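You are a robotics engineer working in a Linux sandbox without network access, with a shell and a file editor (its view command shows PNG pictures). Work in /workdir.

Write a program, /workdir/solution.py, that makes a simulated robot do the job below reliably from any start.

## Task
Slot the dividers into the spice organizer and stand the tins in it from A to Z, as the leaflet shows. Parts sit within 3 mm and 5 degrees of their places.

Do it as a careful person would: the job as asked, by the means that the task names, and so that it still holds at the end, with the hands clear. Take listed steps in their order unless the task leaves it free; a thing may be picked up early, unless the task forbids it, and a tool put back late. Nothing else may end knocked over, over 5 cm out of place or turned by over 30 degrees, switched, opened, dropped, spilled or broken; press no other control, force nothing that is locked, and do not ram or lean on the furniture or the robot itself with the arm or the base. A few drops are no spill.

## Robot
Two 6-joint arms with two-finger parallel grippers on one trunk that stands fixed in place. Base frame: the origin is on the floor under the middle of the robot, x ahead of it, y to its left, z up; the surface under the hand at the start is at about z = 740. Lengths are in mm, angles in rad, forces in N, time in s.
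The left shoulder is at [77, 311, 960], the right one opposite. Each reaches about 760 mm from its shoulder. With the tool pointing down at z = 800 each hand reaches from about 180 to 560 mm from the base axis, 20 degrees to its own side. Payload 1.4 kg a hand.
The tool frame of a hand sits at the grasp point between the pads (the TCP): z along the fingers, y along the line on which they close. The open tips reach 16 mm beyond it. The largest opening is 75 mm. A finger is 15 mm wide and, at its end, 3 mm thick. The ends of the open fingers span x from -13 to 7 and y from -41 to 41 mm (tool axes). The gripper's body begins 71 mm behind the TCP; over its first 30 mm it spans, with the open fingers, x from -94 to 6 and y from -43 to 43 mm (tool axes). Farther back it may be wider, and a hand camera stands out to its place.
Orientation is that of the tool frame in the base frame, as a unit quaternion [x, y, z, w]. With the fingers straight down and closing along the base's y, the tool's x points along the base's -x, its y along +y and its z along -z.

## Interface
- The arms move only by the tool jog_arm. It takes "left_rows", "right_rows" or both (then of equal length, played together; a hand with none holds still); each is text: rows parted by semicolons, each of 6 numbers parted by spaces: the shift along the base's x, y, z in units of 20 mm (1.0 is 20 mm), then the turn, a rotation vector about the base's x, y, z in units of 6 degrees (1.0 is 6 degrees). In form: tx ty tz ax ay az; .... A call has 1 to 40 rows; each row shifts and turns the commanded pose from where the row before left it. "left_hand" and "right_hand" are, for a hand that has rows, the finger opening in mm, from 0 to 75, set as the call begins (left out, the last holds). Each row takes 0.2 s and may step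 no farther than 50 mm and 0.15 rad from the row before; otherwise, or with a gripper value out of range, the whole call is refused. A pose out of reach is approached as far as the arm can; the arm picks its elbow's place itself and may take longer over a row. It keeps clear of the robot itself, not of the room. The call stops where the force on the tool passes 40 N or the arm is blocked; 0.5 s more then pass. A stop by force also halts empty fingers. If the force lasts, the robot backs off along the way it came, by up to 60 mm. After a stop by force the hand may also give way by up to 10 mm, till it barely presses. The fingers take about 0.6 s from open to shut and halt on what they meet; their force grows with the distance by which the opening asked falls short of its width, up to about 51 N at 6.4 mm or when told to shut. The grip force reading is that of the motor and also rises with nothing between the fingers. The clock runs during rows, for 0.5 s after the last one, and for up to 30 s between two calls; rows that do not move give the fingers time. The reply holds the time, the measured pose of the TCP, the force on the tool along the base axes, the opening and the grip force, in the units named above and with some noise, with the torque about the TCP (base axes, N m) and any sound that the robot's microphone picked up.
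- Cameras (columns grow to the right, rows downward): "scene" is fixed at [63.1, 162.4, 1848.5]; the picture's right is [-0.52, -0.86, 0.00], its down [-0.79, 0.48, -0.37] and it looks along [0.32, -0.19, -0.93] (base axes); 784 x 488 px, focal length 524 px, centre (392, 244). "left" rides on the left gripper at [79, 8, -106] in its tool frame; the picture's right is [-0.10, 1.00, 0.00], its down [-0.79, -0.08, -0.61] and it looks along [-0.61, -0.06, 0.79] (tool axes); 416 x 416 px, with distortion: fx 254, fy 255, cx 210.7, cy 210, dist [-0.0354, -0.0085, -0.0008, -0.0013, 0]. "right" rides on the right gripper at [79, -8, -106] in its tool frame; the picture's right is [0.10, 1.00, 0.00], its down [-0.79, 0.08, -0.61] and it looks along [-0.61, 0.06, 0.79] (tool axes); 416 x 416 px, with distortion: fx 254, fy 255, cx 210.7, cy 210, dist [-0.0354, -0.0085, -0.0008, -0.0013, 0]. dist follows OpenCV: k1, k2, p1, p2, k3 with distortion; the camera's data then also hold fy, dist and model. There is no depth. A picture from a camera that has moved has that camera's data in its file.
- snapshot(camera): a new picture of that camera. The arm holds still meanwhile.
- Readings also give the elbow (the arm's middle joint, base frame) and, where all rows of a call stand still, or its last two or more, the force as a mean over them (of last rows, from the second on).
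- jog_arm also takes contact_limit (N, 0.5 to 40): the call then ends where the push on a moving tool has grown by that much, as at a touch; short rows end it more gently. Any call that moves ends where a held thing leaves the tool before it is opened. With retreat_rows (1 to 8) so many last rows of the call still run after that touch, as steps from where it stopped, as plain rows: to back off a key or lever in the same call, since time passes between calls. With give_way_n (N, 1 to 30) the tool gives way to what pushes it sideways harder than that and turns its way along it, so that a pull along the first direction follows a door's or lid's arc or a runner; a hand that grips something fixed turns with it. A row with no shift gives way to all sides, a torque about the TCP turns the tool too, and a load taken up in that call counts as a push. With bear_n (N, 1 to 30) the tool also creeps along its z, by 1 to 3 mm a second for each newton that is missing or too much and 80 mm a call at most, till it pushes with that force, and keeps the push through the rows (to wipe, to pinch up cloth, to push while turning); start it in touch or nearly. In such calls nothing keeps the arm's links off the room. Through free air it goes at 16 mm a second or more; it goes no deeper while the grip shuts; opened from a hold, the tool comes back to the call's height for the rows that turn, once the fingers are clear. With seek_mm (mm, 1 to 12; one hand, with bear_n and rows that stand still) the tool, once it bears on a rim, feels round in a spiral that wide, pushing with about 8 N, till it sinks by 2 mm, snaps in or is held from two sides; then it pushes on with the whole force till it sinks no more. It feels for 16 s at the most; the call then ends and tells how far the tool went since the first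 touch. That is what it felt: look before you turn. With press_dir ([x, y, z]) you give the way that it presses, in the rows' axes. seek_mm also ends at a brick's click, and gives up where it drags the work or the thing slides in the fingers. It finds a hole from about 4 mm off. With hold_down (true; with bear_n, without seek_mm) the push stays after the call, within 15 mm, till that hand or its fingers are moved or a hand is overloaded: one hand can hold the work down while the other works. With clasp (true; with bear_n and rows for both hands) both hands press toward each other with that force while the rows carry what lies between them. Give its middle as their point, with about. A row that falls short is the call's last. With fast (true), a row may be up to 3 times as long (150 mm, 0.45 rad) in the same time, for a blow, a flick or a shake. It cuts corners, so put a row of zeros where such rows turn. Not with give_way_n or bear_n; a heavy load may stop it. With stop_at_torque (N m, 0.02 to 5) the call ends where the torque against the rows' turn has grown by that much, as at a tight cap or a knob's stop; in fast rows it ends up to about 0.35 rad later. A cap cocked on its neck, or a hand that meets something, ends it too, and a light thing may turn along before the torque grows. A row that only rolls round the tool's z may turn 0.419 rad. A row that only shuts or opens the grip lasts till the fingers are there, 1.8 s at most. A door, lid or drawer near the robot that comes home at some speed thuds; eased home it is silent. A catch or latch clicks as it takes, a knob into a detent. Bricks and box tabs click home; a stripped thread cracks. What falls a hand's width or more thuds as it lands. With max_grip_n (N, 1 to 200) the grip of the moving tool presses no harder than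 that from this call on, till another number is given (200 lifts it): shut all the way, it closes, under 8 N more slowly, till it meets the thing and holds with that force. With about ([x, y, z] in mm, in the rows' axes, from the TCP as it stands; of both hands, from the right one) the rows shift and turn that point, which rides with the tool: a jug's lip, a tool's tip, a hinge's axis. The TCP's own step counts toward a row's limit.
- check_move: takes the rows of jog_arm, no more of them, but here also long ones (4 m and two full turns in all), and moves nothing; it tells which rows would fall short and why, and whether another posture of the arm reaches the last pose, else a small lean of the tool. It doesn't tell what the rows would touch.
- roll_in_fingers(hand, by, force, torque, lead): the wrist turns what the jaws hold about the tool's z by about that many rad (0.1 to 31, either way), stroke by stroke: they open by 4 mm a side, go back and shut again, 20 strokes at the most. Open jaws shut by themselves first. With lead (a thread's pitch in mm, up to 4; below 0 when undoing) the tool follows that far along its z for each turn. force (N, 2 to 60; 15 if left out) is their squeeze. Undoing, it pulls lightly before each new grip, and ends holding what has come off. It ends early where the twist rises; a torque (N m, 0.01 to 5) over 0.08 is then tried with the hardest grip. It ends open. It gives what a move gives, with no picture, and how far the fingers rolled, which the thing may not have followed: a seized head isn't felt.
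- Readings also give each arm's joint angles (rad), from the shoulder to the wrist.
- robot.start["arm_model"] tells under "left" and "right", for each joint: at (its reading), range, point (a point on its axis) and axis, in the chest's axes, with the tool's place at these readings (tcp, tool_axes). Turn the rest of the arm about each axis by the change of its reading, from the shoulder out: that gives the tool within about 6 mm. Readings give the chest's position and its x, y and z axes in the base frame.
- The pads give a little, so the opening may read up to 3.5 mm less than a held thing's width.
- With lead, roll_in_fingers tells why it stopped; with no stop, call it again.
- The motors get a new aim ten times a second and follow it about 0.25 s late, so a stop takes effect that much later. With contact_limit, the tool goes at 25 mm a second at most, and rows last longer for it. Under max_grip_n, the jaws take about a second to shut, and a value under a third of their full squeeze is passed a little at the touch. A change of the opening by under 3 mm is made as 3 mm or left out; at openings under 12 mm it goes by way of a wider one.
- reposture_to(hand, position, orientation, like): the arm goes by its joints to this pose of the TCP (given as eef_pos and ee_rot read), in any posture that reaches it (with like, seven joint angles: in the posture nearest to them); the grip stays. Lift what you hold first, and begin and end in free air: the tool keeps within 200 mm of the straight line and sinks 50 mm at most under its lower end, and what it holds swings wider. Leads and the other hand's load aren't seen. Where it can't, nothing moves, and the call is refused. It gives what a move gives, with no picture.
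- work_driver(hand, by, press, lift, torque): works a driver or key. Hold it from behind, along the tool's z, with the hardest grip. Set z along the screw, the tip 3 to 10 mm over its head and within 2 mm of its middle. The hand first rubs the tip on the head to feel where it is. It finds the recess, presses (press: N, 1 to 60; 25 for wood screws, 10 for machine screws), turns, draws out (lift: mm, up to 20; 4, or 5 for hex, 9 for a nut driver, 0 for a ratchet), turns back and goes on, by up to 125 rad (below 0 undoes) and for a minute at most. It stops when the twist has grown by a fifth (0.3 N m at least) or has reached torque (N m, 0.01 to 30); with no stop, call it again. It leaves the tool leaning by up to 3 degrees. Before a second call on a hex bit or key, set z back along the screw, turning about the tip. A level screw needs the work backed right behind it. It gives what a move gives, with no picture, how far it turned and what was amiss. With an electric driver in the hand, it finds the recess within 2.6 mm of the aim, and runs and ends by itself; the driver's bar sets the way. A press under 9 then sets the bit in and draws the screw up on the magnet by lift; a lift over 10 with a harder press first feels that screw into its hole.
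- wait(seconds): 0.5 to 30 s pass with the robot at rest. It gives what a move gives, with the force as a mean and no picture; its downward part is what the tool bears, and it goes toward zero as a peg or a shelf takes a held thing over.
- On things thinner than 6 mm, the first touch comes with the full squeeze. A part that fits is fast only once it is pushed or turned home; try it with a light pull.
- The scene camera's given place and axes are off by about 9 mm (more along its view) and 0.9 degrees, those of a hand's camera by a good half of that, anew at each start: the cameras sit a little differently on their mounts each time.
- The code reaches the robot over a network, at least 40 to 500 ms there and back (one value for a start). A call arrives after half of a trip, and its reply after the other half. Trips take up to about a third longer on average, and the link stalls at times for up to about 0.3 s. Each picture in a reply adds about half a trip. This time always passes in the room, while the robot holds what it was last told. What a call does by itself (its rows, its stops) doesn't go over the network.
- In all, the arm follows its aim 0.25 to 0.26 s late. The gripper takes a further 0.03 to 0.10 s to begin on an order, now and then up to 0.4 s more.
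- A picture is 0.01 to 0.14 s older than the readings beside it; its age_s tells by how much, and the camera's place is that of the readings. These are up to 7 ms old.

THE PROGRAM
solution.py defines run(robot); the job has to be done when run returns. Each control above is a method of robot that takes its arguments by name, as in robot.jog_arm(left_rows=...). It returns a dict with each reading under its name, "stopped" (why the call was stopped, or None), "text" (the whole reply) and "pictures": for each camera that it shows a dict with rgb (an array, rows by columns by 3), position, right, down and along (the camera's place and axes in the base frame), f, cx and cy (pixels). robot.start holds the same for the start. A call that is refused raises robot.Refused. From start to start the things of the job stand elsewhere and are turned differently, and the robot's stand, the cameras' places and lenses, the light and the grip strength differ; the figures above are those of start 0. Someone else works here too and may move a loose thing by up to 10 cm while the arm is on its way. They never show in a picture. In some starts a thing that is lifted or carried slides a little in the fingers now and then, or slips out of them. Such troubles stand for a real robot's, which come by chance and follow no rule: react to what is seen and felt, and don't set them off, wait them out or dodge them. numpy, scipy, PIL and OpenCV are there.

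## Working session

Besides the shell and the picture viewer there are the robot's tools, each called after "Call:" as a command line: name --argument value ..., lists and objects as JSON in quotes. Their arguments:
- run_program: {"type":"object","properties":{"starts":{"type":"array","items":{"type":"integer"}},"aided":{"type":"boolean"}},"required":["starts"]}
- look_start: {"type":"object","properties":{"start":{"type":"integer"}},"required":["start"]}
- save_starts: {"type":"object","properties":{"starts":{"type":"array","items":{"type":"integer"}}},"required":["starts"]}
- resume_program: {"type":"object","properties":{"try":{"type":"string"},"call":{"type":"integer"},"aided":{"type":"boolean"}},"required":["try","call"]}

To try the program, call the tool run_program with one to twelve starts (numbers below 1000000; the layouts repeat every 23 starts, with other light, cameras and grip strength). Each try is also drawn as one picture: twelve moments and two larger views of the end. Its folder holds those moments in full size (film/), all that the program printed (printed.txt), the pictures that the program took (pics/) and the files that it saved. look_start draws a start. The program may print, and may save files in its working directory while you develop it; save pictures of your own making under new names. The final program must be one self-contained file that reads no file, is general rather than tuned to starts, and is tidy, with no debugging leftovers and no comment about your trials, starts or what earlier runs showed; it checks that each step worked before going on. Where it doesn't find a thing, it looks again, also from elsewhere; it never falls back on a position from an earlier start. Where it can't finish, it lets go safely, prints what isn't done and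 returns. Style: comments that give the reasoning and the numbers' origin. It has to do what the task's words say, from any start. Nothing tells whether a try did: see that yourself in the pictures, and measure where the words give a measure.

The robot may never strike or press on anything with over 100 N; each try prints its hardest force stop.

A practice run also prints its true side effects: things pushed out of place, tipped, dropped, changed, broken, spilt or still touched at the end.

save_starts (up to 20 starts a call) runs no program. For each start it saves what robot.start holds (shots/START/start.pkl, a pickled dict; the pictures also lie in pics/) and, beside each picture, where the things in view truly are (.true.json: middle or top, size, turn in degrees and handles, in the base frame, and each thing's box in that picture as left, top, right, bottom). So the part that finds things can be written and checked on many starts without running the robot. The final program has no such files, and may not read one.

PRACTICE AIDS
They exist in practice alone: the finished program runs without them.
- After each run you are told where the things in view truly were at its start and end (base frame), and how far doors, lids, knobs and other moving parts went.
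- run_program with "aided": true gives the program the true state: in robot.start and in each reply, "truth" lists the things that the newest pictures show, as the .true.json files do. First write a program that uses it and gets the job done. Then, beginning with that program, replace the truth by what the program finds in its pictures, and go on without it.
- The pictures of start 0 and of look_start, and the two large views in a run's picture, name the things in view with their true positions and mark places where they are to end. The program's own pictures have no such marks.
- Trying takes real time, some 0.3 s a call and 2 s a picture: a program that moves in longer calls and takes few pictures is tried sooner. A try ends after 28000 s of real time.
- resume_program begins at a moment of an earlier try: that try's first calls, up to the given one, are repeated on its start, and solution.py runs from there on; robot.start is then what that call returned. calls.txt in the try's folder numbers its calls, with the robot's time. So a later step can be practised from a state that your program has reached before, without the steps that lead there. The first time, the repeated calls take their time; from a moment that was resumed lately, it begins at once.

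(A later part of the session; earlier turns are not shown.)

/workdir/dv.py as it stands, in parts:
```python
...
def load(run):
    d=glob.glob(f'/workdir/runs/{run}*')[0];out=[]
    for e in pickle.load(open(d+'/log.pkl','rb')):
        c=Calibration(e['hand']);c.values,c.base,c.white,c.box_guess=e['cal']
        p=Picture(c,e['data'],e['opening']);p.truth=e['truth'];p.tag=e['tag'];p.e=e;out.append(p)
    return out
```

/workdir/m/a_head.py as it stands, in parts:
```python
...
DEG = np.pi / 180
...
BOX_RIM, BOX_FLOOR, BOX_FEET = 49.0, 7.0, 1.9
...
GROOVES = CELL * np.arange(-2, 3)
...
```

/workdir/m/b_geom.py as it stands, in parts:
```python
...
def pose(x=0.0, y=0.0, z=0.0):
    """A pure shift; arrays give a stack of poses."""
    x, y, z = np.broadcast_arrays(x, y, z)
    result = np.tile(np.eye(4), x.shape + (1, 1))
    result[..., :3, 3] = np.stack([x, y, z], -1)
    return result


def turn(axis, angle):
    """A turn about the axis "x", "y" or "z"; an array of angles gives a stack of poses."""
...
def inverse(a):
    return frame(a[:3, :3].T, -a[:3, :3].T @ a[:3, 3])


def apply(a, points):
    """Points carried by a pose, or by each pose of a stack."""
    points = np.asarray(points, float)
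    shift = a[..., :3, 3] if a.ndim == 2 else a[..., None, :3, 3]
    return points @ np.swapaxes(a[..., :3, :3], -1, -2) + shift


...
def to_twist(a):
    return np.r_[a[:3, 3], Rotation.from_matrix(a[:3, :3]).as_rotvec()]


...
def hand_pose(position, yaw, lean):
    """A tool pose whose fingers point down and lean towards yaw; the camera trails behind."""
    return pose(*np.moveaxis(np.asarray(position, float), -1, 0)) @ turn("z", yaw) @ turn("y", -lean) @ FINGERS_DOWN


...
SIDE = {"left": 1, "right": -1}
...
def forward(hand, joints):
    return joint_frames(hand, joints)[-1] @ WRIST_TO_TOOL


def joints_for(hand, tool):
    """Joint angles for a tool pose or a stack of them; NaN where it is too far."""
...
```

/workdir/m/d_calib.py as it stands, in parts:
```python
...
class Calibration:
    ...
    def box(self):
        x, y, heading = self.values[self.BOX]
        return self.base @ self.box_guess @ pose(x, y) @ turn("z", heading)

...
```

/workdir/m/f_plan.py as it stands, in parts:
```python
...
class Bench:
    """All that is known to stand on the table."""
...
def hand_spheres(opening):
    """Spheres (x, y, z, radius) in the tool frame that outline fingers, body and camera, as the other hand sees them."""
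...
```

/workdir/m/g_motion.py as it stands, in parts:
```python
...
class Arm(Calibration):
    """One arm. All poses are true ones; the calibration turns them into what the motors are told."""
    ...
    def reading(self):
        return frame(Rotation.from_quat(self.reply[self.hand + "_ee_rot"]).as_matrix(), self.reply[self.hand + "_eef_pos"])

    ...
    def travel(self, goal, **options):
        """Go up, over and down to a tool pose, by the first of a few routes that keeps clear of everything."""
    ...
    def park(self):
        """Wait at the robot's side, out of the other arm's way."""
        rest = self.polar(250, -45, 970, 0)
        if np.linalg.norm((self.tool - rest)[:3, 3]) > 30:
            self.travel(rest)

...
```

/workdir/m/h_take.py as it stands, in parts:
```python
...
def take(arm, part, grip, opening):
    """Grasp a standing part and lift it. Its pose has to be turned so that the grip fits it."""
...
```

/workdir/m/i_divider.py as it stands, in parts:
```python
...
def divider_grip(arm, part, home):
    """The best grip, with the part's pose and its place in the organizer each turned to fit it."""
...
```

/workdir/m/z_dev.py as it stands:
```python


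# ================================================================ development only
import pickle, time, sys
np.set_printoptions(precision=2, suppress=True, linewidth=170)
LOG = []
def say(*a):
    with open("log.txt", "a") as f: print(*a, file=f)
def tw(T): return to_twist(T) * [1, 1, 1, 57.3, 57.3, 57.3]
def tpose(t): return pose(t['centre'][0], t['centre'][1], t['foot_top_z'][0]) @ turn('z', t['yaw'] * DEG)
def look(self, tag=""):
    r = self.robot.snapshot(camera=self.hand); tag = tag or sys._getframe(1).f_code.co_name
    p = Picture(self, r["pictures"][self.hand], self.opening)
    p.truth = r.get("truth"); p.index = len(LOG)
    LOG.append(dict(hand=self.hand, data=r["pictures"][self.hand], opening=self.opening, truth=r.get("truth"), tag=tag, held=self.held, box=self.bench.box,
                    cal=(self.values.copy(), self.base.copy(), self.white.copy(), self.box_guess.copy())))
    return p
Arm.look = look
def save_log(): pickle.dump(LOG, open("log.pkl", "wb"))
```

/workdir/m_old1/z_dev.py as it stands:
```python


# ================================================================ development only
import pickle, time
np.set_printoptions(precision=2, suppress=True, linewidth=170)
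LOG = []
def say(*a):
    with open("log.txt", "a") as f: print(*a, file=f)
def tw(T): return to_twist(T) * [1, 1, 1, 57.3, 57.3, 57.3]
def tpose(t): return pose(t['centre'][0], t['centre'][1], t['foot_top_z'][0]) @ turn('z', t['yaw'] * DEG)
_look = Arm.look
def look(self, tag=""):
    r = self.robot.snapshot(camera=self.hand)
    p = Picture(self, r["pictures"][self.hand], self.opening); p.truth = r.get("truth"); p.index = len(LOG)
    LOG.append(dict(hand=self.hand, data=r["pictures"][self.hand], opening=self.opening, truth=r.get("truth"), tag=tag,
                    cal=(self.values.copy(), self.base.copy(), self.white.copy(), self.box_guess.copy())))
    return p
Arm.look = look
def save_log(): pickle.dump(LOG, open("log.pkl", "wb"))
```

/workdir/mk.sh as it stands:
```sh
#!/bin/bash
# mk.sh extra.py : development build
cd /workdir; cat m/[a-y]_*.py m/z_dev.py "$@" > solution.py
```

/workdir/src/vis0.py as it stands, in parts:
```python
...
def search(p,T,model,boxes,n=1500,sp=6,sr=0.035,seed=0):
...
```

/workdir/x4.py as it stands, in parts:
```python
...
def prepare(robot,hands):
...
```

```bash
cd /workdir && cat runs/023_start10/log.txt; cat runs/023_start14/log.txt; tail -30 runs/023_start0/calls.txt | cut -c1-300
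```

```text
cal True 0.47507020788638016
cal True 0.5630013903038599
cal True 0.47087860543513654
cal True 0.4878812689829026
cal True 0.46175962174928353
cal True 0.49674788036793405
cal True 0.5889071306849192
cal True 0.4357982134544259
cal True 0.5328392796887625
cal True 0.5338262773967818
PLAN short divider 0 0 1.2063372246957988
   fit DividerShape 22 0.53 93 [-0.49  1.02 -2.36 -0.06  0.24 -0.43]
   filled 0.9737523165616122
   fit DividerShape 23 0.57 100 [ 0.11 -0.42  0.95  0.01  0.12  0.25]
   filled 0.9343408757990057
  at grasp [ 0.83  1.03 14.77 -0.23 -0.02 -0.22]
  lifted 4.0 [-0.3  0.6 -1.1]
watch 19 39 38 307
   fit BoxShape 24 0.54 217 [-0.51 -0.73  0.07 -0.36  0.02  0.12]
   fit BoxShape 25 0.5 186 [ 0.4   3.31  2.5   0.54  0.08 -0.25]
   fit DividerShape 25 0.51 62 [ 0.74 -0.02 -3.14 -0.01  0.34  0.  ]
   filled 0.9645545959472657
   fit HeldDividerShape 24 0.34 24 [-0.01 -0.22  0.   -0.03 -0.   -0.07]
   fit BoxShape 26 0.53 190 [-0.15 -0.56  0.68 -0.38 -0.14 -0.04]
   fit BoxShape 27 0.5 182 [ 0.44  3.86  2.42  0.55  0.08 -0.22]
   fit DividerShape 27 0.6 75 [ 0.54 -0.07  0.3  -0.01  0.05  0.  ]
   filled 0.9787757250727439
   fit HeldDividerShape 26 0.36 25 [ 0.   -0.03 -0.    0.02  0.   -0.01]
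   fit BoxShape 28 0.51 181 [ 0.61  3.74  2.53  0.51  0.07 -0.27]
   fit DividerShape 28 0.57 74 [ 1.31 -0.07  1.2  -0.02  0.07  0.  ]
   filled 0.9790283651912913
  ends [ 2.7  2.5 -2.3  3.2 -1.4  6.9] F [-1.44 -8.11 -0.37]
   fit BoxShape 29 0.51 178 [ 0.64  3.74  2.58  0.51  0.05 -0.25]
   fit DividerShape 29 0.38 49 [ 1.11 -0.04  3.21 -0.    0.    0.  ]
   filled 0.9678741455078125
  ends [1.  3.2 0.6 1.  5.1 0.9] F [1.25 1.2  3.19]
RESULT short divider 0 False
   fit BoxShape 30 0.52 224 [ 0.57  0.69  0.02 -0.35 -0.07  0.09]
   fit BoxShape 31 0.49 182 [ 0.18  3.12  2.51  0.53  0.08 -0.25]
   fit DividerShape 31 0.57 72 [-1.34 -0.01  0.18 -0.01  1.95 -0.  ]
   filled 0.9610327117297114
   fit HeldDividerShape 30 0.35 24 [ 0.   -0.09 -0.   -0.14  0.   -0.07]
   fit BoxShape 32 0.5 180 [-0.39 -0.6   0.62 -0.43  0.   -0.  ]
   fit BoxShape 33 0.49 180 [ 0.61  3.63  2.54  0.52  0.06 -0.25]
   fit DividerShape 33 0.58 74 [ 0.26 -0.03  0.   -0.01 -0.15  0.  ]
   filled 0.9699319458007812
   fit HeldDividerShape 32 0.33 23 [-0.01  0.01  0.   -0.04 -0.    0.01]
   fit BoxShape 34 0.51 181 [ 0.53  3.61  2.71  0.51  0.07 -0.26]
   fit DividerShape 34 0.59 78 [ 0.37 -0.05  1.11 -0.02 -0.41  0.  ]
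   filled 0.9760594087488511
  ends [ 2.4  2.5  0.1  2.8 -1.3  8.2] F [-1.79 -6.65  2.01]
RESULT short divider 1 False
   fit BoxShape 35 0.5 215 [ 0.62  1.37  0.26 -0.41 -0.1  -0.22]
   fit BoxShape 36 0.5 185 [-0.2   2.32  2.58  0.54  0.04 -0.03]
   fit DividerShape 36 0.52 66 [-0.38 -0.   -0.38 -0.    0.24  0.  ]
   filled 0.9599372708067602
   fit HeldDividerShape 35 0.36 25 [-0.    0.01 -0.   -0.09 -0.    0.01]
   fit BoxShape 37 0.51 188 [-0.52 -1.36  0.43 -0.34  0.02  0.29]
   fit BoxShape 38 0.49 180 [ 0.28  3.72  2.53  0.56  0.04 -0.3 ]
   fit DividerShape 38 0.63 80 [ 0.18 -0.01  0.11 -0.01 -0.17 -0.  ]
   filled 0.9714354690240354
   fit HeldDividerShape 37 0.36 25 [ 0.   -0.   -0.    0.05 -0.    0.02]
   fit BoxShape 39 0.51 184 [ 0.19  3.61  2.72  0.51  0.08 -0.29]
   fit DividerShape 39 0.6 78 [ 0.71 -0.06  1.06 -0.02 -0.51  0.  ]
   filled 0.9744626213522518
  ends [ 2.5  2.7  0.3  2.8 -1.6  7.9] F [-2.33 -5.71  1.71]
RESULT short divider 2 False
   fit BoxShape 40 0.5 214 [ 0.43  1.29  0.29 -0.42 -0.04 -0.3 ]
   fit BoxShape 41 0.5 184 [-0.31  2.43  2.52  0.55  0.06  0.02]
   fit DividerShape 41 0.5 64 [-0.08 -0.02  0.47 -0.01 -0.05  0.  ]
   filled 0.966821034749349
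   fit HeldDividerShape 40 0.36 25 [-0.    0.06 -0.   -0.1  -0.   -0.01]
   fit BoxShape 42 0.54 193 [-0.56 -1.38  0.27 -0.35 -0.01  0.31]
   fit BoxShape 43 0.49 181 [ 0.23  3.84  2.52  0.55  0.06 -0.3 ]
   fit DividerShape 43 0.59 74 [ 0.56 -0.02 -0.47 -0.01 -0.1   0.  ]
   filled 0.9770464215959821
   fit HeldDividerShape 42 0.33 23 [-0.   -0.01  0.    0.14  0.    0.01]
   fit BoxShape 44 0.5 184 [ 0.15  3.76  2.67  0.53  0.08 -0.28]
   fit DividerShape 44 0.53 68 [ 1.1  -0.07  1.21 -0.02  0.12  0.  ]
   filled 0.9731736755371094
  ends [ 2.6  2.3 -1.7  3.1 -1.5  7.9] F [-0.97 -5.14  0.31]
RESULT short divider 3 False
   fit BoxShape 45 0.51 220 [ 0.91  1.63  0.23 -0.42 -0.09 -0.27]
   fit BoxShape 46 0.5 185 [-0.68  2.17  2.64  0.57  0.05  0.02]
   fit DividerShape 46 0.49 62 [-1.11 -0.    0.18 -0.    0.21  0.  ]
   filled 0.9627297849071269
   fit HeldDividerShape 45 0.4 28 [-0.03 -0.04  0.   -0.07 -0.    0.01]
   fit BoxShape 47 0.52 189 [-0.6  -1.47  0.59 -0.35  0.05  0.28]
   fit BoxShape 48 0.5 184 [-0.03  3.62  2.65  0.56  0.06 -0.24]
   fit DividerShape 48 0.61 77 [ 0.36 -0.   -0.28 -0.01 -0.26 -0.  ]
   filled 0.9743386840820313
   fit HeldDividerShape 47 0.36 25 [-0.01 -0.    0.    0.05 -0.    0.05]
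   fit BoxShape 49 0.51 185 [-0.11  3.6   2.72  0.55  0.08 -0.25]
   fit DividerShape 49 0.54 70 [ 1.14 -0.06  0.95 -0.02 -0.15  0.  ]
   filled 0.9763172912597656
  ends [ 2.3  1.8 -2.2  2.7 -1.8  6.8] F [-1.31 -4.61  0.2 ]
   fit BoxShape 50 0.52 183 [-0.09  3.59  2.63  0.53  0.05 -0.26]
   fit DividerShape 50 0.41 52 [ 2.93 -0.06  3.66 -0.    0.    0.  ]
   filled 0.9610563005719867
  ends [2.8 3.  0.5 2.8 5.6 0.8] F [0.87 2.14 3.2 ]
RESULT short divider 4 False
   fit BoxShape 51 0.51 218 [ 0.71 -0.39  0.25 -0.39 -0.04  0.08]
   fit BoxShape 52 0.49 180 [-0.55  3.95  2.64  0.55  0.08 -0.25]
   fit DividerShape 52 0.51 64 [-1.44 -0.01 -0.   -0.    1.65  0.  ]
   filled 0.9693853060404459
   fit HeldDividerShape 51 0.41 29 [-0.02 -0.03  0.   -0.05 -0.   -0.03]
   fit BoxShape 53 0.53 189 [-0.68  0.11  0.64 -0.4   0.04 -0.01]
   fit BoxShape 54 0.49 178 [ 0.05  3.85  2.63  0.55  0.06 -0.25]
   fit DividerShape 54 0.63 79 [ 1.17 -0.07  0.27 -0.01 -0.27  0.  ]
   filled 0.9784682916135204
   fit HeldDividerShape 53 0.33 23 [ 0.    0.08 -0.    0.04  0.    0.02]
   fit BoxShape 55 0.51 186 [ 0.    3.83  2.69  0.57  0.08 -0.22]
   fit DividerShape 55 0.6 77 [-0.67 -0.02  1.04 -0.01  0.06 -0.  ]
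   filled 0.9754245234470741
  ends [-1.8  4.1 -0.4 -1.3 -0.4  9.7] F [-3.51 -3.69  4.92]
RESULT short divider 5 False
TROUBLE short divider does not go in
cal True 0.5180535911508763
cal True 0.6186519777995719
cal True 0.5923847487503686
cal True 0.5813994237647309
cal True 0.5100563250055794
cal True 0.5218656099391231
cal True 0.4575931568962238
cal True 0.5437966904103101
cal True 0.477714281049626
cal True 0.5304730514461267
PLAN short divider 0 0 inf
TROUBLE there is no room to grip short divider
229 467.8 s snapshot
230 468.0 s snapshot
231 469.6 s jog_arm
232 469.8 s snapshot
233 470.0 s snapshot
234 471.7 s jog_arm
235 480.4 s jog_arm
236 482.6 s jog_arm
237 482.7 s snapshot
238 485.9 s jog_arm
239 486.0 s snapshot
240 486.2 s snapshot
241 487.8 s jog_arm
242 488.0 s snapshot
243 488.2 s snapshot
244 490.0 s jog_arm
245 498.6 s jog_arm
246 500.9 s jog_arm
247 501.0 s snapshot
248 504.2 s jog_arm
249 504.3 s snapshot
250 504.5 s snapshot
251 506.1 s jog_arm
252 506.2 s snapshot
253 506.4 s snapshot
254 508.1 s jog_arm
255 516.7 s jog_arm
256 519.0 s jog_arm
257 519.1 s snapshot
258 522.1 s jog_arm
```

```bash
cd /workdir && cat >> m/z_dev.py <<'E'
_play = Arm.play
CALLS = []
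def play(self, path, rest=2, opening=None, touching=False, **options):
    want = forward(self.hand, path[-1]) if len(path) and np.isfinite(path).all() else self.command
    out = _play(self, path, rest, opening, touching, **options)
    lag = self.reading[:3, 3] - want[:3, 3]; ang = np.linalg.norm(to_twist(inverse(want) @ self.reading)[3:]) / DEG
    text = " | ".join(l for l in self.reply["text"].splitlines() if not l.startswith(("clock", "left_", "right_", "chest", "truth")))
    f = sys._getframe(1)
    while f.f_code.co_name in ("slide", "grip", "settle"): f = f.f_back
    with open("moves.txt", "a") as o: print(f"{self.reply['clock']:.0f}", self.hand[0], f.f_code.co_name, len(path), "T" if touching else "", "lag", lag.round(1), round(ang, 1), "F", self.force, "w", self.opening, out or "", text[:300], file=o)
    return out
Arm.play = play
E
cat > x6.py <<'E'
def main(robot):
    bench,arms=prepare(robot,['left','right'])
    homes=sorted([pose(g,0,BOX_FLOOR)@turn('z',np.pi/2) for g in GROOVES],key=lambda h:-(bench.box@h)[1,3])
    arm=arms['right'];part=[p for p in bench.parts if 'short' in p.name][0]
    grip, part.pose, home = divider_grip(arm, part, homes[0])
    say(part.pose, arm.joints_for(part.pose@grip))
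    take(arm, part, grip, 20)
    say(arm.reply['text'])
E
./mk.sh x4.py x6.py
```

```text
(no output)
```

Call:
run_program --starts '[10]' --aided true

```text
start 10: the program ran to its end; ended at 127 s after 55 calls; force stops 0; side effects: spices short0 is still touched; picture: runs/024_start10/film.png
truly, at the start (base frame, mm): spice organizer middle [366.0, -116.0, 764.0], turned -141.0 degrees; short divider middle [204.0, -375.0, 764.0], turned -89.0 degrees; short divider middle [240.0, -375.0, 764.0], turned -89.0 degrees; short divider middle [276.0, -374.0, 764.0], turned -89.0 degrees; short divider middle [312.0, -373.0, 764.0], turned -89.0 degrees; short divider middle [348.0, -373.0, 764.0], turned -89.0 degrees; long divider middle [348.0, -481.0, 764.0], turned 1.0 degrees; anise tin middle [488.0, 84.0, 775.0], turned -107.0 degrees; basil tin middle [333.0, 374.0, 775.0], turned -56.0 degrees; chili tin middle [561.0, -601.0, 775.0], turned -144.0 degrees; dill tin middle [378.0, 272.0, 779.0], turned -81.0 degrees; fennel tin middle [486.0, -435.0, 779.0], turned -25.0 degrees; ginger tin middle [246.0, 83.0, 775.0], turned 115.0 degrees; mace tin middle [399.0, 84.0, 775.0], turned -60.0 degrees; nutmeg tin middle [420.0, -358.0, 779.0], turned -60.0 degrees; pepper tin middle [290.0, 237.0, 779.0], turned 16.0 degrees
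truly, at the end (base frame, mm): spice organizer middle [366.0, -116.0, 764.0], turned -141.0 degrees; short divider middle [203.0, -376.0, 859.0], turned -89.0 degrees; short divider middle [240.0, -375.0, 764.0], turned -89.0 degrees; short divider middle [276.0, -374.0, 764.0], turned -89.0 degrees; short divider middle [312.0, -373.0, 764.0], turned -89.0 degrees; short divider middle [348.0, -373.0, 764.0], turned -89.0 degrees; long divider middle [348.0, -481.0, 764.0], turned 1.0 degrees; anise tin middle [488.0, 84.0, 775.0], turned -107.0 degrees; basil tin middle [333.0, 374.0, 775.0], turned -56.0 degrees; chili tin middle [561.0, -601.0, 775.0], turned -144.0 degrees; dill tin middle [378.0, 272.0, 779.0], turned -81.0 degrees; fennel tin middle [486.0, -435.0, 779.0], turned -25.0 degrees; ginger tin middle [246.0, 83.0, 775.0], turned 115.0 degrees; mace tin middle [399.0, 84.0, 775.0], turned -60.0 degrees; nutmeg tin middle [420.0, -358.0, 779.0], turned -60.0 degrees; oregano tin middle [279.0, 447.0, 775.0], turned -115.0 degrees
```

```bash
cd /workdir && tail -40 runs/024_start10/log.txt | cut -c1-250; cut -c1-420 runs/024_start10/moves.txt
```

```text
cal True 0.4908076104189368
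cal True 0.4566468251679328
cal True 0.4996458436296677
cal True 0.5920582875590197
cal True 0.4284995138318071
cal True 0.5300808808635172
cal True 0.5519444379550859
PLAN short divider 0 0 1.2040824918124575
[[  -0.02   -1.      0.    204.  ]
 [   1.     -0.02    0.   -375.  ]
 [   0.      0.      1.    744.  ]
 [   0.      0.      0.      1.  ]] [-0.7   0.12  1.1  -1.2   0.03 -0.91]
   fit DividerShape 22 0.52 90 [-0.26  1.23 -2.33  0.01  0.16 -0.34]
   filled 0.974070254239169
   fit DividerShape 23 0.57 100 [ 0.02 -0.1   0.66  0.06 -0.02  0.09]
   filled 0.9380346124822443
  at grasp [ 0.36  0.38 13.92 -0.   -0.08 -0.21]
  lifted 4.0 [ 0.3 -0.2 -0.2]
clock: 127.0
left_eef_pos: [244.8, 475.7, 971.3]
left_ee_rot: [-0.37, 0.929, -0.019, 0.014]
left_force: [0.1, -0.1, 0.3]
left_mean force: [0.08, -0.02, 0.32]
left_moment: [0.02, -0.01, 0.01]
left_gripper_width: 74.9
left_finger_force: 0.1
left_joint angles: [-0.785, 0.093, 0.0, 1.763, 1.276, 1.525, -0.026]
left_elbow: [91.1, 330.7, 1222.9]
right_eef_pos: [207.8, -375.6, 883.0]
right_ee_rot: [0.724, 0.69, 0.013, -0.01]
right_force: [0.3, -0.2, -0.2]
right_mean force: [0.7, 0.14, -1.21]
right_moment: [-0.03, -0.01, -0.02]
right_gripper_width: 4.0
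right_finger_force: 55.9
right_joint angles: [-0.71, -0.234, 0.0, 2.431, 0.962, 1.543, 0.906]
right_elbow: [28.8, -273.0, 1217.3]
right joints allow a turn about the tool's z of: [1.047, -3.316]
chest position: [0.1, 0.0, 959.9]
chest axes: [[1.0, 0.0, 0.0], [0.0, 1.0, 0.0], [0.0, 0.0, 1.0]]
5 l travel 19  lag [ 0.5 -0.2  0.3] 0.3 F [1.8 0.9 0.3] w 74.9  left joints allow a turn about the tool's z of: [2.094, -2.094]
9 r travel 12  lag [ 0.5  0.1 -0.4] 0.4 F [ 0.4  0.8 -0.2] w 74.9  right joints allow a turn about the tool's z of: [2.094, -2.094]
11 l travel 6  lag [-0.7  0.  -1.1] 0.3 F [1.3 0.3 2. ] w 74.9  left joints allow a turn about the tool's z of: [2.269, -2.269]
16 l travel 15  lag [ 0.4 -0.1  0.2] 0.6 F [ 1.1 -0.8  0.2] w 74.9  left joints allow a turn about the tool's z of: [2.269, -2.269]
18 l travel 8  lag [-0.2 -0.2 -0.6] 0.2 F [-1.3  0.1 -0.7] w 74.9  left joints allow a turn about the tool's z of: [2.094, -2.094]
21 l travel 6  lag [0.  0.9 2. ] 0.3 F [-3.1  0.9 -1.4] w 74.9  left joints allow a turn about the tool's z of: [2.094, -2.094]
24 l travel 10  lag [ 0.2 -0.7 -0.5] 0.4 F [ 0.4 -0.1  1.2] w 74.9  left joints allow a turn about the tool's z of: [2.094, -2.094]
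28 l travel 9  lag [ 0.1  0.8 -0.6] 0.4 F [2.4 0.3 1.9] w 74.9  left joints allow a turn about the tool's z of: [2.094, -2.094]
36 l travel 29  lag [ 0.7 -0.2  0.8] 0.2 F [-1.6  3.2 -0.7] w 74.9  left joints allow a turn about the tool's z of: [1.047, -3.142]
41 l travel 21  lag [-0.4 -0.5  0.3] 0.2 F [ 0.3 -0.6  0.5] w 74.9  left joints allow a turn about the tool's z of: [2.793, -1.222]
45 l travel 11  lag [ 0.2 -0.  -1.1] 0.6 F [ 1.5 -2.8 -0.3] w 74.9  left joints allow a turn about the tool's z of: [2.094, -2.094]
50 l travel 15  lag [ 0.1 -0.   1.2] 0.6 F [ 0.1 -0.1  0.7] w 74.9  left joints allow a turn about the tool's z of: [3.316, -0.873]
57 l travel 28  lag [-0.   0.5 -1.6] 0.3 F [-0.7  0.7 -0.6] w 74.9  left joints allow a turn about the tool's z of: [0.873, -3.316]
65 l travel 35  lag [ 0.4 -0.4  0.6] 0.4 F [1.6 0.6 0.3] w 74.9  left joints allow a turn about the tool's z of: [2.094, -2.094]
68 r travel 6  lag [-0.3 -0.5 -0.5] 0.7 F [ 0.5 -1.3  0. ] w 74.9  right joints allow a turn about the tool's z of: [2.269, -2.269]
72 r travel 15  lag [ 0.5 -0.2  0.7] 0.2 F [-0.3 -0.6 -0.8] w 74.9  right joints allow a turn about the tool's z of: [2.269, -2.269]
75 r travel 8  lag [-0.9  0.4  0.1] 0.2 F [-2.5 -0.9 -2. ] w 74.9  right joints allow a turn about the tool's z of: [2.094, -2.094]
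78 r travel 6  lag [ 0.2 -0.5  0.5] 0.4 F [-2.3 -1.7 -1.3] w 74.9  right joints allow a turn about the tool's z of: [2.094, -2.094]
81 r travel 10  lag [-0.   1.  -0.1] 0.2 F [ 0.6 -0.5  0.9] w 74.9  right joints allow a turn about the tool's z of: [2.094, -2.094]
84 r travel 9  lag [ 0.6  0.1 -1.3] 0.3 F [ 2.3 -0.6  1.2] w 74.9  right joints allow a turn about the tool's z of: [2.094, -2.094]
90 r travel 17  lag [-0.3 -0.4  1.5] 0.1 F [-1.2  0.3  1.1] w 74.9  right joints allow a turn about the tool's z of: [1.047, -2.967]
96 r travel 23  lag [ 0.2 -0.4 -1. ] 0.1 F [2.5 0.4 0.4] w 74.9  right joints allow a turn about the tool's z of: [2.967, -1.222]
100 r travel 14  lag [-0.1 -0.3  0.3] 0.5 F [0.4 1.2 0.6] w 74.9  right joints allow a turn about the tool's z of: [2.094, -2.269]
105 r travel 17  lag [ 0.2  0.1 -0.3] 0.5 F [-1.4 -0.1 -0.1] w 74.9  right joints allow a turn about the tool's z of: [3.491, -0.698]
113 r travel 30  lag [-1.   0.4  0.2] 0.6 F [ 0.5 -0.3 -0.5] w 74.9  right joints allow a turn about the tool's z of: [0.698, -3.491]
118 r travel 18  lag [-0.4 -0.5 -0.5] 0.3 F [ 0.8 -0.6  0.3] w 19.4  right joints allow a turn about the tool's z of: [1.047, -3.316]
120 r take 3  lag [ 0.6 -0.8  0.6] 0.1 F [-0.1  0.2  1.3] w 19.4  right joints allow a turn about the tool's z of: [0.0, -3.316]
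121 r take 5  lag [-0.1  0.1 14.9] 0.1 F [ 0.5 -0.1  3.6] w 19.4  right hand out of reach, approached as far as the arm can: row 4 (row 4: the arm would meet the robot's body; short by 7.0 mm and 0.0 rad) | right joints allow a turn about the tool's z of: [0.0, -3.142]
123 r take 0  lag [ 0.1  0.4 -0.1] 0.2 F [ 0.4 -2.7  5.6] w 4.0  right joints allow a turn about the tool's z of: [0.0, -3.142]
125 r take 5 T lag [-0.5  0.  -0.9] 0.2 F [-0.4 -0.1 -2.3] w 4.0  right joints allow a turn about the tool's z of: [0.175, -3.316]
127 r take 6  lag [-0.3 -0.8 -0.3] 0.3 F [ 0.3 -0.2 -0.2] w 4.0  right joints allow a turn about the tool's z of: [1.047, -3.316]
```

View /workdir/runs/024_start10/film.png

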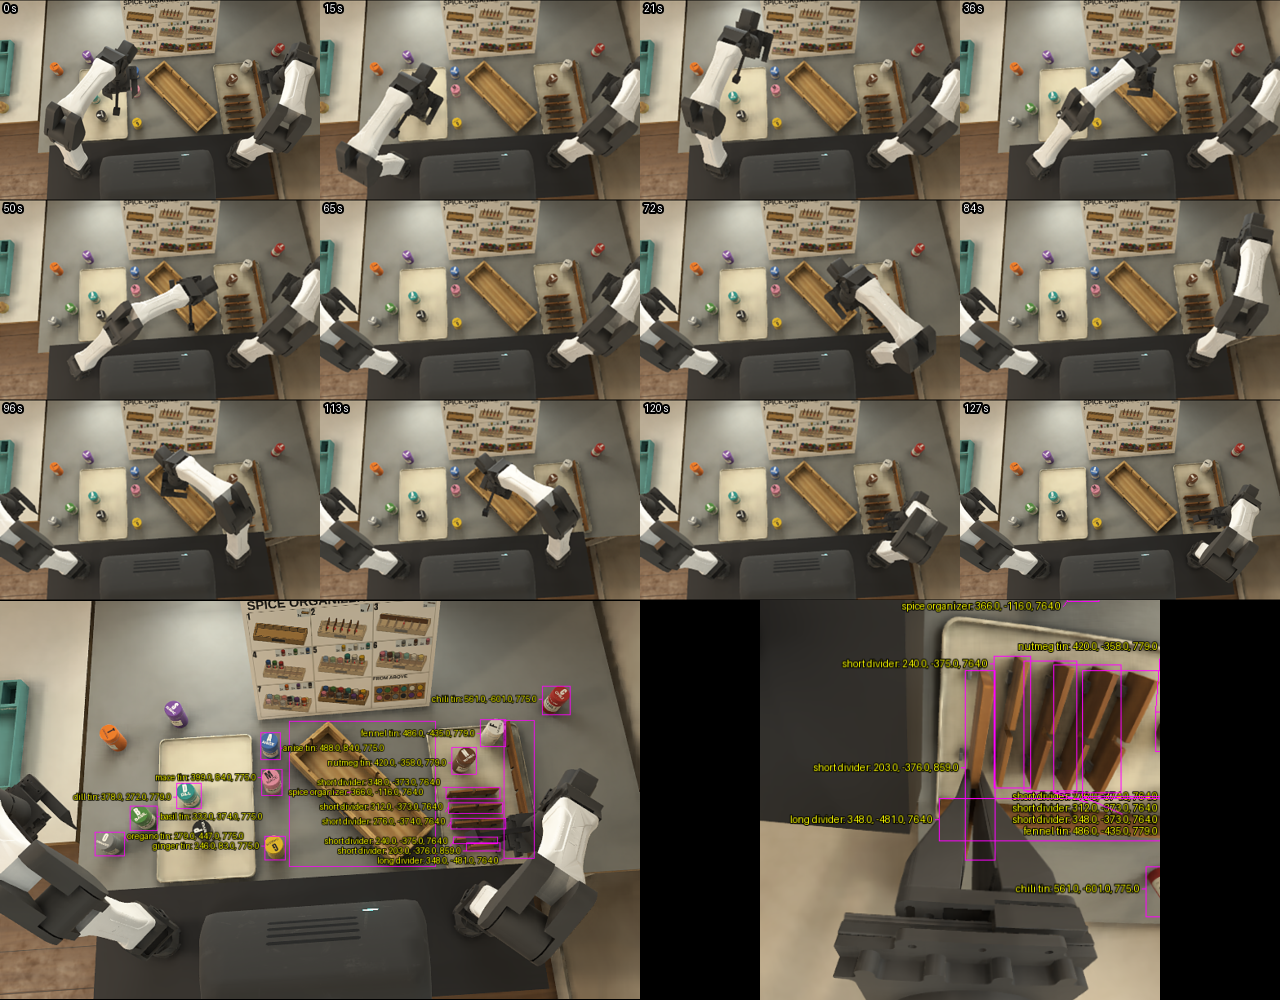

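```bash
cd /workdir && cat > x7.py <<'E'
import re
def probe(robot,arm,goals):
    cm=[arm.reading]+list(goals)
    rows=[np.r_[(b[:3,3]-a[:3,3])/20,to_twist(b@inverse(a))[3:]/(6*DEG)] for a,b in zip(cm,cm[1:])]
    r=robot.check_move(**{arm.hand+'_rows':"; ".join(" ".join(f"{v:.5f}" for v in row) for row in rows)})
    return r
def main(robot):
    bench=Bench();arms={h:Arm(robot,h,bench) for h in SIDE}
    arms['left'].other,arms['right'].other=arms['right'],arms['left']
    a=arms['right'];arms['left'].park()
    a.travel(hand_pose([330,-300,950],0,0))
    r=probe(robot,a,[hand_pose([300,-375,800],-1.57,0),hand_pose([180,-375,769],-1.57,0)]);say(r.keys());say(r['text'])
    r=probe(robot,a,[hand_pose([300,-375,800],-1.57,0)]);say(r['text'])
    out=[]
    for y,z,yaw,lean in [(-375,769,-90,0),(-375,769,-90,20),(-375,800,-90,0),(-375,850,-90,0),(-375,900,-90,0),(-375,769,90,0),(-375,769,0,0),(-375,800,0,0),(-375,800,0,20),(-375,800,-45,0),(-520,769,-90,0),(-520,800,-45,0),(-150,769,90,0),(-150,800,0,0),(-150,800,45,0),(0,800,45,0),(0,800,90,0),(0,800,0,0),(0,900,45,0),(0,1000,45,0),(-150,1000,45,0),(-150,900,45,0)]:
        g=[hand_pose([x,y,z],yaw*DEG,lean*DEG) for x in np.arange(330,90,-8)]
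        r=probe(robot,a,g);t=r['text']
        m=re.search(r'row (\d+): ([^;]*); short by ([\d.]+)',t)
        say(y,z,yaw,lean,(330-8*(int(m[1])-1)+float(m[3]),m[2]) if m else t[:200])
E
./mk.sh x4.py x7.py
```

```text
(no output)
```

Call:
run_program --starts '[10]'

```text
start 10: the program ran to its end; ended at 11 s after 26 calls; force stops 0; side effects: none; picture: runs/025_start10/film.png
truly, at the start (base frame, mm): spice organizer middle [366.0, -116.0, 764.0], turned -141.0 degrees; short divider middle [204.0, -375.0, 764.0], turned -89.0 degrees; short divider middle [240.0, -375.0, 764.0], turned -89.0 degrees; short divider middle [276.0, -374.0, 764.0], turned -89.0 degrees; short divider middle [312.0, -373.0, 764.0], turned -89.0 degrees; short divider middle [348.0, -373.0, 764.0], turned -89.0 degrees; long divider middle [348.0, -481.0, 764.0], turned 1.0 degrees; anise tin middle [488.0, 84.0, 775.0], turned -107.0 degrees; basil tin middle [333.0, 374.0, 775.0], turned -56.0 degrees; chili tin middle [561.0, -601.0, 775.0], turned -144.0 degrees; dill tin middle [378.0, 272.0, 779.0], turned -81.0 degrees; fennel tin middle [486.0, -435.0, 779.0], turned -25.0 degrees; ginger tin middle [246.0, 83.0, 775.0], turned 115.0 degrees; mace tin middle [399.0, 84.0, 775.0], turned -60.0 degrees; nutmeg tin middle [420.0, -358.0, 779.0], turned -60.0 degrees; pepper tin middle [290.0, 237.0, 779.0], turned 16.0 degrees
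truly, at the end (base frame, mm): spice organizer middle [366.0, -116.0, 764.0], turned -141.0 degrees; short divider middle [204.0, -375.0, 764.0], turned -89.0 degrees; short divider middle [240.0, -375.0, 764.0], turned -89.0 degrees; short divider middle [276.0, -374.0, 764.0], turned -89.0 degrees; short divider middle [312.0, -373.0, 764.0], turned -89.0 degrees; short divider middle [348.0, -373.0, 764.0], turned -89.0 degrees; long divider middle [348.0, -481.0, 764.0], turned 1.0 degrees; anise tin middle [488.0, 84.0, 775.0], turned -107.0 degrees; basil tin middle [333.0, 374.0, 775.0], turned -56.0 degrees; chili tin middle [561.0, -601.0, 775.0], turned -144.0 degrees; dill tin middle [378.0, 272.0, 779.0], turned -81.0 degrees; fennel tin middle [486.0, -435.0, 779.0], turned -25.0 degrees; ginger tin middle [246.0, 83.0, 775.0], turned 115.0 degrees; mace tin middle [399.0, 84.0, 775.0], turned -60.0 degrees; nutmeg tin middle [420.0, -358.0, 779.0], turned -60.0 degrees; oregano tin middle [279.0, 447.0, 775.0], turned -115.0 degrees
```

```bash
cd /workdir && cut -c1-700 runs/025_start10/log.txt
```

```text
dict_keys(['stopped', 'text', 'right hand would fall short', 'pictures'])
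right hand would fall short: row 2 (row 2: the arm would meet the robot's body; short by 48.0 mm and 0.0 rad; no clear posture reaches the last pose from here)
every row is in reach
-375 769 -90 0 (226.0, "the arm would meet the robot's body")
-375 769 -90 20 (226.0, "the arm would meet the robot's body")
-375 800 -90 0 (226.0, "the arm would meet the robot's body")
-375 850 -90 0 (207.0, "the arm would meet the robot's body")
-375 900 -90 0 (132.0, "the arm would meet the robot's body")
-375 769 90 0 (226.0, "the arm would meet the robot's body")
-375 769 0 0 (186.0, "the arm would meet the robot's body")
-375 800 0 0 (170.0, "the arm would meet the robot's body")
-375 800 0 20 (230.0, "the arm would meet the robot's body")
-375 800 -45 0 (210.0, "the arm would meet the robot's body")
-520 769 -90 0 every row is in reach
-520 800 -45 0 every row is in reach
-150 769 90 0 (226.0, "the arm would meet the robot's body")
-150 800 0 0 (169.0, "the arm would meet the robot's body")
-150 800 45 0 (211.0, "the arm would meet the robot's body")
0 800 45 0 (211.0, "the arm would meet the robot's body")
0 800 90 0 (226.0, "the arm would meet the robot's body")
0 800 0 0 (170.0, "the arm would meet the robot's body")
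0 900 45 0 every row is in reach
0 1000 45 0 (375.0, 'joint 4 at its end (1 is at the shoulder)')
-150 1000 45 0 every row is in reach
-150 900 45 0 every row is in reach
```

```bash
cd /workdir && cat > x7.py <<'E'
import re
def probe(robot,arm,goals):
    cm=[arm.reading]+list(goals)
    rows=[np.r_[(b[:3,3]-a[:3,3])/20,to_twist(b@inverse(a))[3:]/(6*DEG)] for a,b in zip(cm,cm[1:])]
    r=robot.check_move(**{arm.hand+'_rows':"; ".join(" ".join(f"{v:.5f}" for v in row) for row in rows)})
    m=re.search(r'row (\d+): ([^;]*); short by ([\d.]+)',r['text'])
    if not m: return None,r['text'][:80]
    k=int(m[1])-1
    if k==0: return None,'first '+m[2]
    d=goals[k][:3,3]-goals[k-1][:3,3];d/=np.linalg.norm(d)
    return pose(*-d*float(m[3]))@goals[k],m[2]
def main(robot):
    bench=Bench();arms={h:Arm(robot,h,bench) for h in SIDE}
    arms['left'].other,arms['right'].other=arms['right'],arms['left']
    a=arms['right'];l=arms['left'];l.park();R=[]
    for opening in (20,75):
        a.travel(hand_pose([330,-300,950],0,0),opening=opening)
        for x,y,yaw,lean in [(204,-375,-90,0),(215,-375,-90,0),(222,-375,-90,0),(204,-375,-90,20),(190,-375,-90,0),(204,-440,-90,0),(204,-460,-90,0),(204,-480,-90,0),(240,-200,0,0),(260,-200,0,20),(240,-200,0,20),(280,-200,0,35),(300,-200,0,35)]:
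            T,why=probe(robot,a,[hand_pose([x,y,z],yaw*DEG,lean*DEG) for z in np.arange(930,740,-5)]);R.append(('deck',opening,T))
            say(opening,x,y,yaw,lean,None if T is None else T[:3,3],why)
        for y,z,yaw,lean in [(-375,769,-90,0),(-375,769,0,0),(-375,800,0,20),(-150,800,45,0),(-150,800,0,0),(-150,800,0,35)]:
            T,why=probe(robot,a,[hand_pose([x,y,z],yaw*DEG,lean*DEG) for x in np.arange(330,90,-8)]);R.append(('deck',opening,T))
            say(opening,y,z,yaw,lean,None if T is None else T[:3,3],why)
    a.travel(hand_pose([330,-400,950],0,0),opening=5)
    for lo,P,ly,ll in [(75,(380,50,930),-60,35),(0,(380,50,930),-60,35),(75,(300,0,900),-20,35)]:
        l.travel(hand_pose(P,ly*DEG,ll*DEG),opening=lo)
        for x,z,yaw,lean in [(400,830,0,10),(450,830,0,10),(450,830,90,10),(450,830,-70,10),(350,830,45,10),(450,900,45,10)]:
            T,why=probe(robot,a,[hand_pose([x,y,z],yaw*DEG,lean*DEG) for y in np.arange(-330,60,10)]);R.append(('hand',lo,T,l.reading))
            if T is not None:
                A=hand_spheres(5);B=hand_spheres(lo);D=np.linalg.norm(apply(T,A[:,:3])[:,None]-apply(l.reading,B[:,:3]),axis=-1)-A[:,3:]-B[:,3]
                say(lo,P,x,z,yaw,T[:3,3],why,'gap',D.min().round(),A[D.min(1).argmin()],B[D.min(0).argmin()])
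            else: say(lo,P,x,z,yaw,why)
    pickle.dump(R,open('probe.pkl','wb'))
E
./mk.sh x4.py x7.py
```

```text
(no output)
```

Call:
run_program --starts '[10]' --aided true

```text
start 10: the program ran to its end; ended at 32 s after 63 calls; force stops 0; side effects: none; picture: runs/026_start10/film.png
truly, at the start (base frame, mm): spice organizer middle [366.0, -116.0, 764.0], turned -141.0 degrees; short divider middle [204.0, -375.0, 764.0], turned -89.0 degrees; short divider middle [240.0, -375.0, 764.0], turned -89.0 degrees; short divider middle [276.0, -374.0, 764.0], turned -89.0 degrees; short divider middle [312.0, -373.0, 764.0], turned -89.0 degrees; short divider middle [348.0, -373.0, 764.0], turned -89.0 degrees; long divider middle [348.0, -481.0, 764.0], turned 1.0 degrees; anise tin middle [488.0, 84.0, 775.0], turned -107.0 degrees; basil tin middle [333.0, 374.0, 775.0], turned -56.0 degrees; chili tin middle [561.0, -601.0, 775.0], turned -144.0 degrees; dill tin middle [378.0, 272.0, 779.0], turned -81.0 degrees; fennel tin middle [486.0, -435.0, 779.0], turned -25.0 degrees; ginger tin middle [246.0, 83.0, 775.0], turned 115.0 degrees; mace tin middle [399.0, 84.0, 775.0], turned -60.0 degrees; nutmeg tin middle [420.0, -358.0, 779.0], turned -60.0 degrees; pepper tin middle [290.0, 237.0, 779.0], turned 16.0 degrees
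truly, at the end (base frame, mm): spice organizer middle [366.0, -116.0, 764.0], turned -141.0 degrees; short divider middle [204.0, -375.0, 764.0], turned -89.0 degrees; short divider middle [240.0, -375.0, 764.0], turned -89.0 degrees; short divider middle [276.0, -374.0, 764.0], turned -89.0 degrees; short divider middle [312.0, -373.0, 764.0], turned -89.0 degrees; short divider middle [348.0, -373.0, 764.0], turned -89.0 degrees; long divider middle [348.0, -481.0, 764.0], turned 1.0 degrees; anise tin middle [488.0, 84.0, 775.0], turned -107.0 degrees; basil tin middle [333.0, 374.0, 775.0], turned -56.0 degrees; chili tin middle [561.0, -601.0, 775.0], turned -144.0 degrees; dill tin middle [378.0, 272.0, 779.0], turned -81.0 degrees; fennel tin middle [486.0, -435.0, 779.0], turned -25.0 degrees; ginger tin middle [246.0, 83.0, 775.0], turned 115.0 degrees; mace tin middle [399.0, 84.0, 775.0], turned -60.0 degrees; nutmeg tin middle [420.0, -358.0, 779.0], turned -60.0 degrees; oregano tin middle [279.0, 447.0, 775.0], turned -115.0 degrees
```

```bash
cd /workdir && cut -c1-200 runs/026_start10/log.txt | sed "s/the arm would meet/meets/"
```

```text
20 204 -375 -90 0 [ 204. -375.  789.] meets the robot's body
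20 215 -375 -90 0 None every row is in reach
20 222 -375 -90 0 None every row is in reach
20 204 -375 -90 20 [ 204. -375.  793.] meets the robot's body
20 190 -375 -90 0 [ 190. -375.  822.] meets the robot's body
20 204 -440 -90 0 None every row is in reach
20 204 -460 -90 0 None every row is in reach
20 204 -480 -90 0 None every row is in reach
20 240 -200 0 0 [ 240. -200.  755.] meets the robot's body
20 260 -200 0 20 [ 260. -200.  792.] meets the robot's body
20 240 -200 0 20 [ 240. -200.  792.] meets the robot's body
20 280 -200 0 35 [ 280. -200.  825.] meets the robot's body
20 300 -200 0 35 [ 300. -200.  823.] meets the robot's body
20 -375 769 -90 0 [ 206. -375.  769.] meets the robot's body
20 -375 769 0 0 [ 186. -375.  769.] meets the robot's body
20 -375 800 0 20 [ 230. -375.  800.] meets the robot's body
20 -150 800 45 0 [ 192. -150.  800.] meets the robot's body
20 -150 800 0 0 [ 170. -150.  800.] meets the robot's body
20 -150 800 0 35 [ 317. -150.  800.] meets the robot's body
75 204 -375 -90 0 [ 204. -375.  868.] meets the robot's body
75 215 -375 -90 0 [ 215. -375.  830.] meets the robot's body
75 222 -375 -90 0 [ 222. -375.  813.] meets the robot's body
75 204 -375 -90 20 [ 204. -375.  869.] meets the robot's body
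75 190 -375 -90 0 [ 190. -375.  877.] meets the robot's body
75 204 -440 -90 0 [ 204. -440.  854.] meets the robot's body
75 204 -460 -90 0 None every row is in reach
75 204 -480 -90 0 None every row is in reach
75 240 -200 0 0 [ 240. -200.  755.] meets the robot's body
75 260 -200 0 20 [ 260. -200.  792.] meets the robot's body
75 240 -200 0 20 [ 240. -200.  792.] meets the robot's body
75 280 -200 0 35 [ 280. -200.  825.] meets the robot's body
75 300 -200 0 35 [ 300. -200.  823.] meets the robot's body
75 -375 769 -90 0 [ 227. -375.  769.] meets the robot's body
75 -375 769 0 0 [ 186. -375.  769.] meets the robot's body
75 -375 800 0 20 [ 230. -375.  800.] meets the robot's body
75 -150 800 45 0 [ 211. -150.  800.] meets the robot's body
75 -150 800 0 0 [ 170. -150.  800.] meets the robot's body
75 -150 800 0 35 [ 317. -150.  800.] meets the robot's body
75 (380, 50, 930) 400 830 0 [400. -30. 830.] meets the other arm gap 26.0 [ -8.  35. -85.  16.] [ -6.2 -37.5  16.    0. ]
75 (380, 50, 930) 450 830 0 [450.   7. 830.] meets the other arm gap -10.0 [  86.    0. -114.   22.] [-10.81 -40.87  10.     0.  ]
75 (380, 50, 930) 450 830 90 [450. -15. 830.] meets the other arm gap -7.0 [-80.  35. -85.  16.] [-10.81  37.5   10.     0.  ]
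75 (380, 50, 930) 450 830 -70 [450.  10. 830.] meets the other arm gap -3.0 [  50.    0. -116.   12.] [-5.17 44.38 -8.    0.  ]
75 (380, 50, 930) 350 830 45 [350. -66. 830.] meets the other arm gap 6.0 [-80.  35. -85.  16.] [-10.81 -37.5   10.     0.  ]
75 (380, 50, 930) 450 900 45 [450.   1. 900.] meets the other arm gap -1.0 [-44.  35. -85.  16.] [-53.56  55.8  -38.     0.  ]
0 (380, 50, 930) 400 830 0 [400. -29. 830.] meets the other arm gap 16.0 [ -8.  35. -85.  16.] [-6.2 -2.2 16.   0. ]
0 (380, 50, 930) 450 830 0 [450.   2. 830.] meets the other arm gap 20.0 [  50.    0. -116.   12.] [-21.05  -5.71  -2.     0.  ]
0 (380, 50, 930) 450 830 90 [450. -24. 830.] meets the other arm gap 9.0 [-80.  35. -85.  16.] [-15.93   4.54   4.     0.  ]
0 (380, 50, 930) 450 830 -70 [450.   9. 830.] meets the other arm gap 28.0 [ -8. -35. -85.  16.] [-6.2  2.2 16.   0. ]
0 (380, 50, 930) 350 830 45 [350. -76. 830.] meets the other arm gap 27.0 [-80.  35. -85.  16.] [-15.93  -4.54   4.     0.  ]
0 (380, 50, 930) 450 900 45 [450.   0. 900.] meets the other arm gap 4.0 [ -44.    0. -140.   40.] [-80.  35. -85.  16.]
75 (300, 0, 900) 400 830 0 [400.  16. 830.] meets the other arm gap 1.0 [  50.    0. -116.   12.] [-37.55  37.5  -20.     0.  ]
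75 (300, 0, 900) 450 830 0 [450.  -2. 830.] meets the other arm gap 12.0 [  86.    0. -114.   22.] [-32.02  37.5  -14.     0.  ]
75 (300, 0, 900) 450 830 90 [450. -10. 830.] meets the other arm gap 66.0 [-80.  35. -85.  16.] [-42.96  50.97 -26.     0.  ]
75 (300, 0, 900) 450 830 -70 [450.   3. 830.] meets the other arm gap 75.0 [ -8. -35. -85.  16.] [-32.02  37.5  -14.     0.  ]
75 (300, 0, 900) 350 830 45 [350. -79. 830.] meets the other arm gap 7.0 [ -8.  35. -85.  16.] [-26.5  -44.38  -8.     0.  ]
75 (300, 0, 900) 450 900 45 [450.   1. 900.] meets the other arm gap 44.0 [  86.    0. -114.   22.] [-80. -35. -85.  16.]
```

```bash
cd /workdir && cat > t25.py <<'E'
import pickle,numpy as np
L=pickle.load(open('layouts.pkl','rb'))
print(type(L),len(L))
for k,T in (L.items() if isinstance(L,dict) else enumerate(L)):
    S=sorted([t['centre'][:2] for t in T if 'short' in t['name']]);l=[t for t in T if 'long' in t['name']][0];o=T[0]
    tins=[t for t in T if 'tin' in t['name']]
    print(k,'box',o['centre'][:2],o['yaw'],'short',S[0],S[-1][0],len(S),'long',l['centre'][:2],l['yaw'],'tins',len(tins),'minx',min(t['centre'][0] for t in tins))
E
python3 t25.py | sed 's/\.0//g'
```

```text
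<class 'dict'> 23
0 box [408, -143] 99 short [307, -440] 451 5 long [449, -548] 0 tins 10 minx 312
1 box [471, -120] -91 short [324, -418] 468 5 long [461, -533] -3 tins 10 minx 320
2 box [469, -76] -103 short [376, -389] 520 5 long [519, -496] 0 tins 11 minx 378
3 box [541, -38] -98 short [367, -325] 511 5 long [506, -437] -2 tins 9 minx 358
4 box [431, -104] 81 short [320, -390] 464 5 long [462, -498] 0 tins 9 minx 289
5 box [411, -56] -41 short [260, -364] 404 5 long [405, -468] 2 tins 9 minx 294
6 box [347, -65] -89 short [220, -390] 364 5 long [362, -498] 0 tins 10 minx 227
7 box [459, -194] -91 short [267, -504] 411 5 long [412, -607] 2 tins 9 minx 235
8 box [462, -90] -90 short [323, -389] 467 5 long [459, -504] -3 tins 10 minx 328
9 box [408, -95] -92 short [263, -380] 407 5 long [406, -488] 0 tins 9 minx 269
10 box [366, -116] -141 short [204, -375] 348 5 long [348, -481] 1 tins 11 minx 246
11 box [412, -190] -90 short [263, -550] 406 5 long [415, -642] 6 tins 11 minx 260
12 box [388, -160] 139 short [249, -430] 393 5 long [391, -538] 0 tins 10 minx 290
13 box [419, 40] -88 short [278, -357] 420 5 long [435, -441] 9 tins 10 minx 229
14 box [510, -19] -91 short [353, -329] 497 5 long [494, -438] 0 tins 10 minx 350
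15 box [472, -65] 113 short [257, -373] 401 5 long [394, -488] -3 tins 9 minx 250
16 box [454, -162] -117 short [370, -440] 514 5 long [512, -548] 0 tins 10 minx 361
17 box [512, -150] -90 short [371, -434] 515 5 long [510, -546] -2 tins 9 minx 358
18 box [466, -204] 57 short [370, -490] 514 5 long [512, -598] 0 tins 10 minx 362
19 box [489, -52] 88 short [370, -340] 514 5 long [512, -448] 0 tins 10 minx 347
20 box [412, -190] -90 short [270, -490] 414 5 long [412, -598] 0 tins 9 minx 264
21 box [500, -47] -90 short [364, -334] 508 5 long [506, -441] 0 tins 10 minx 334
22 box [477, -129] -91 short [310, -446] 454 5 long [458, -545] 3 tins 9 minx 313
```

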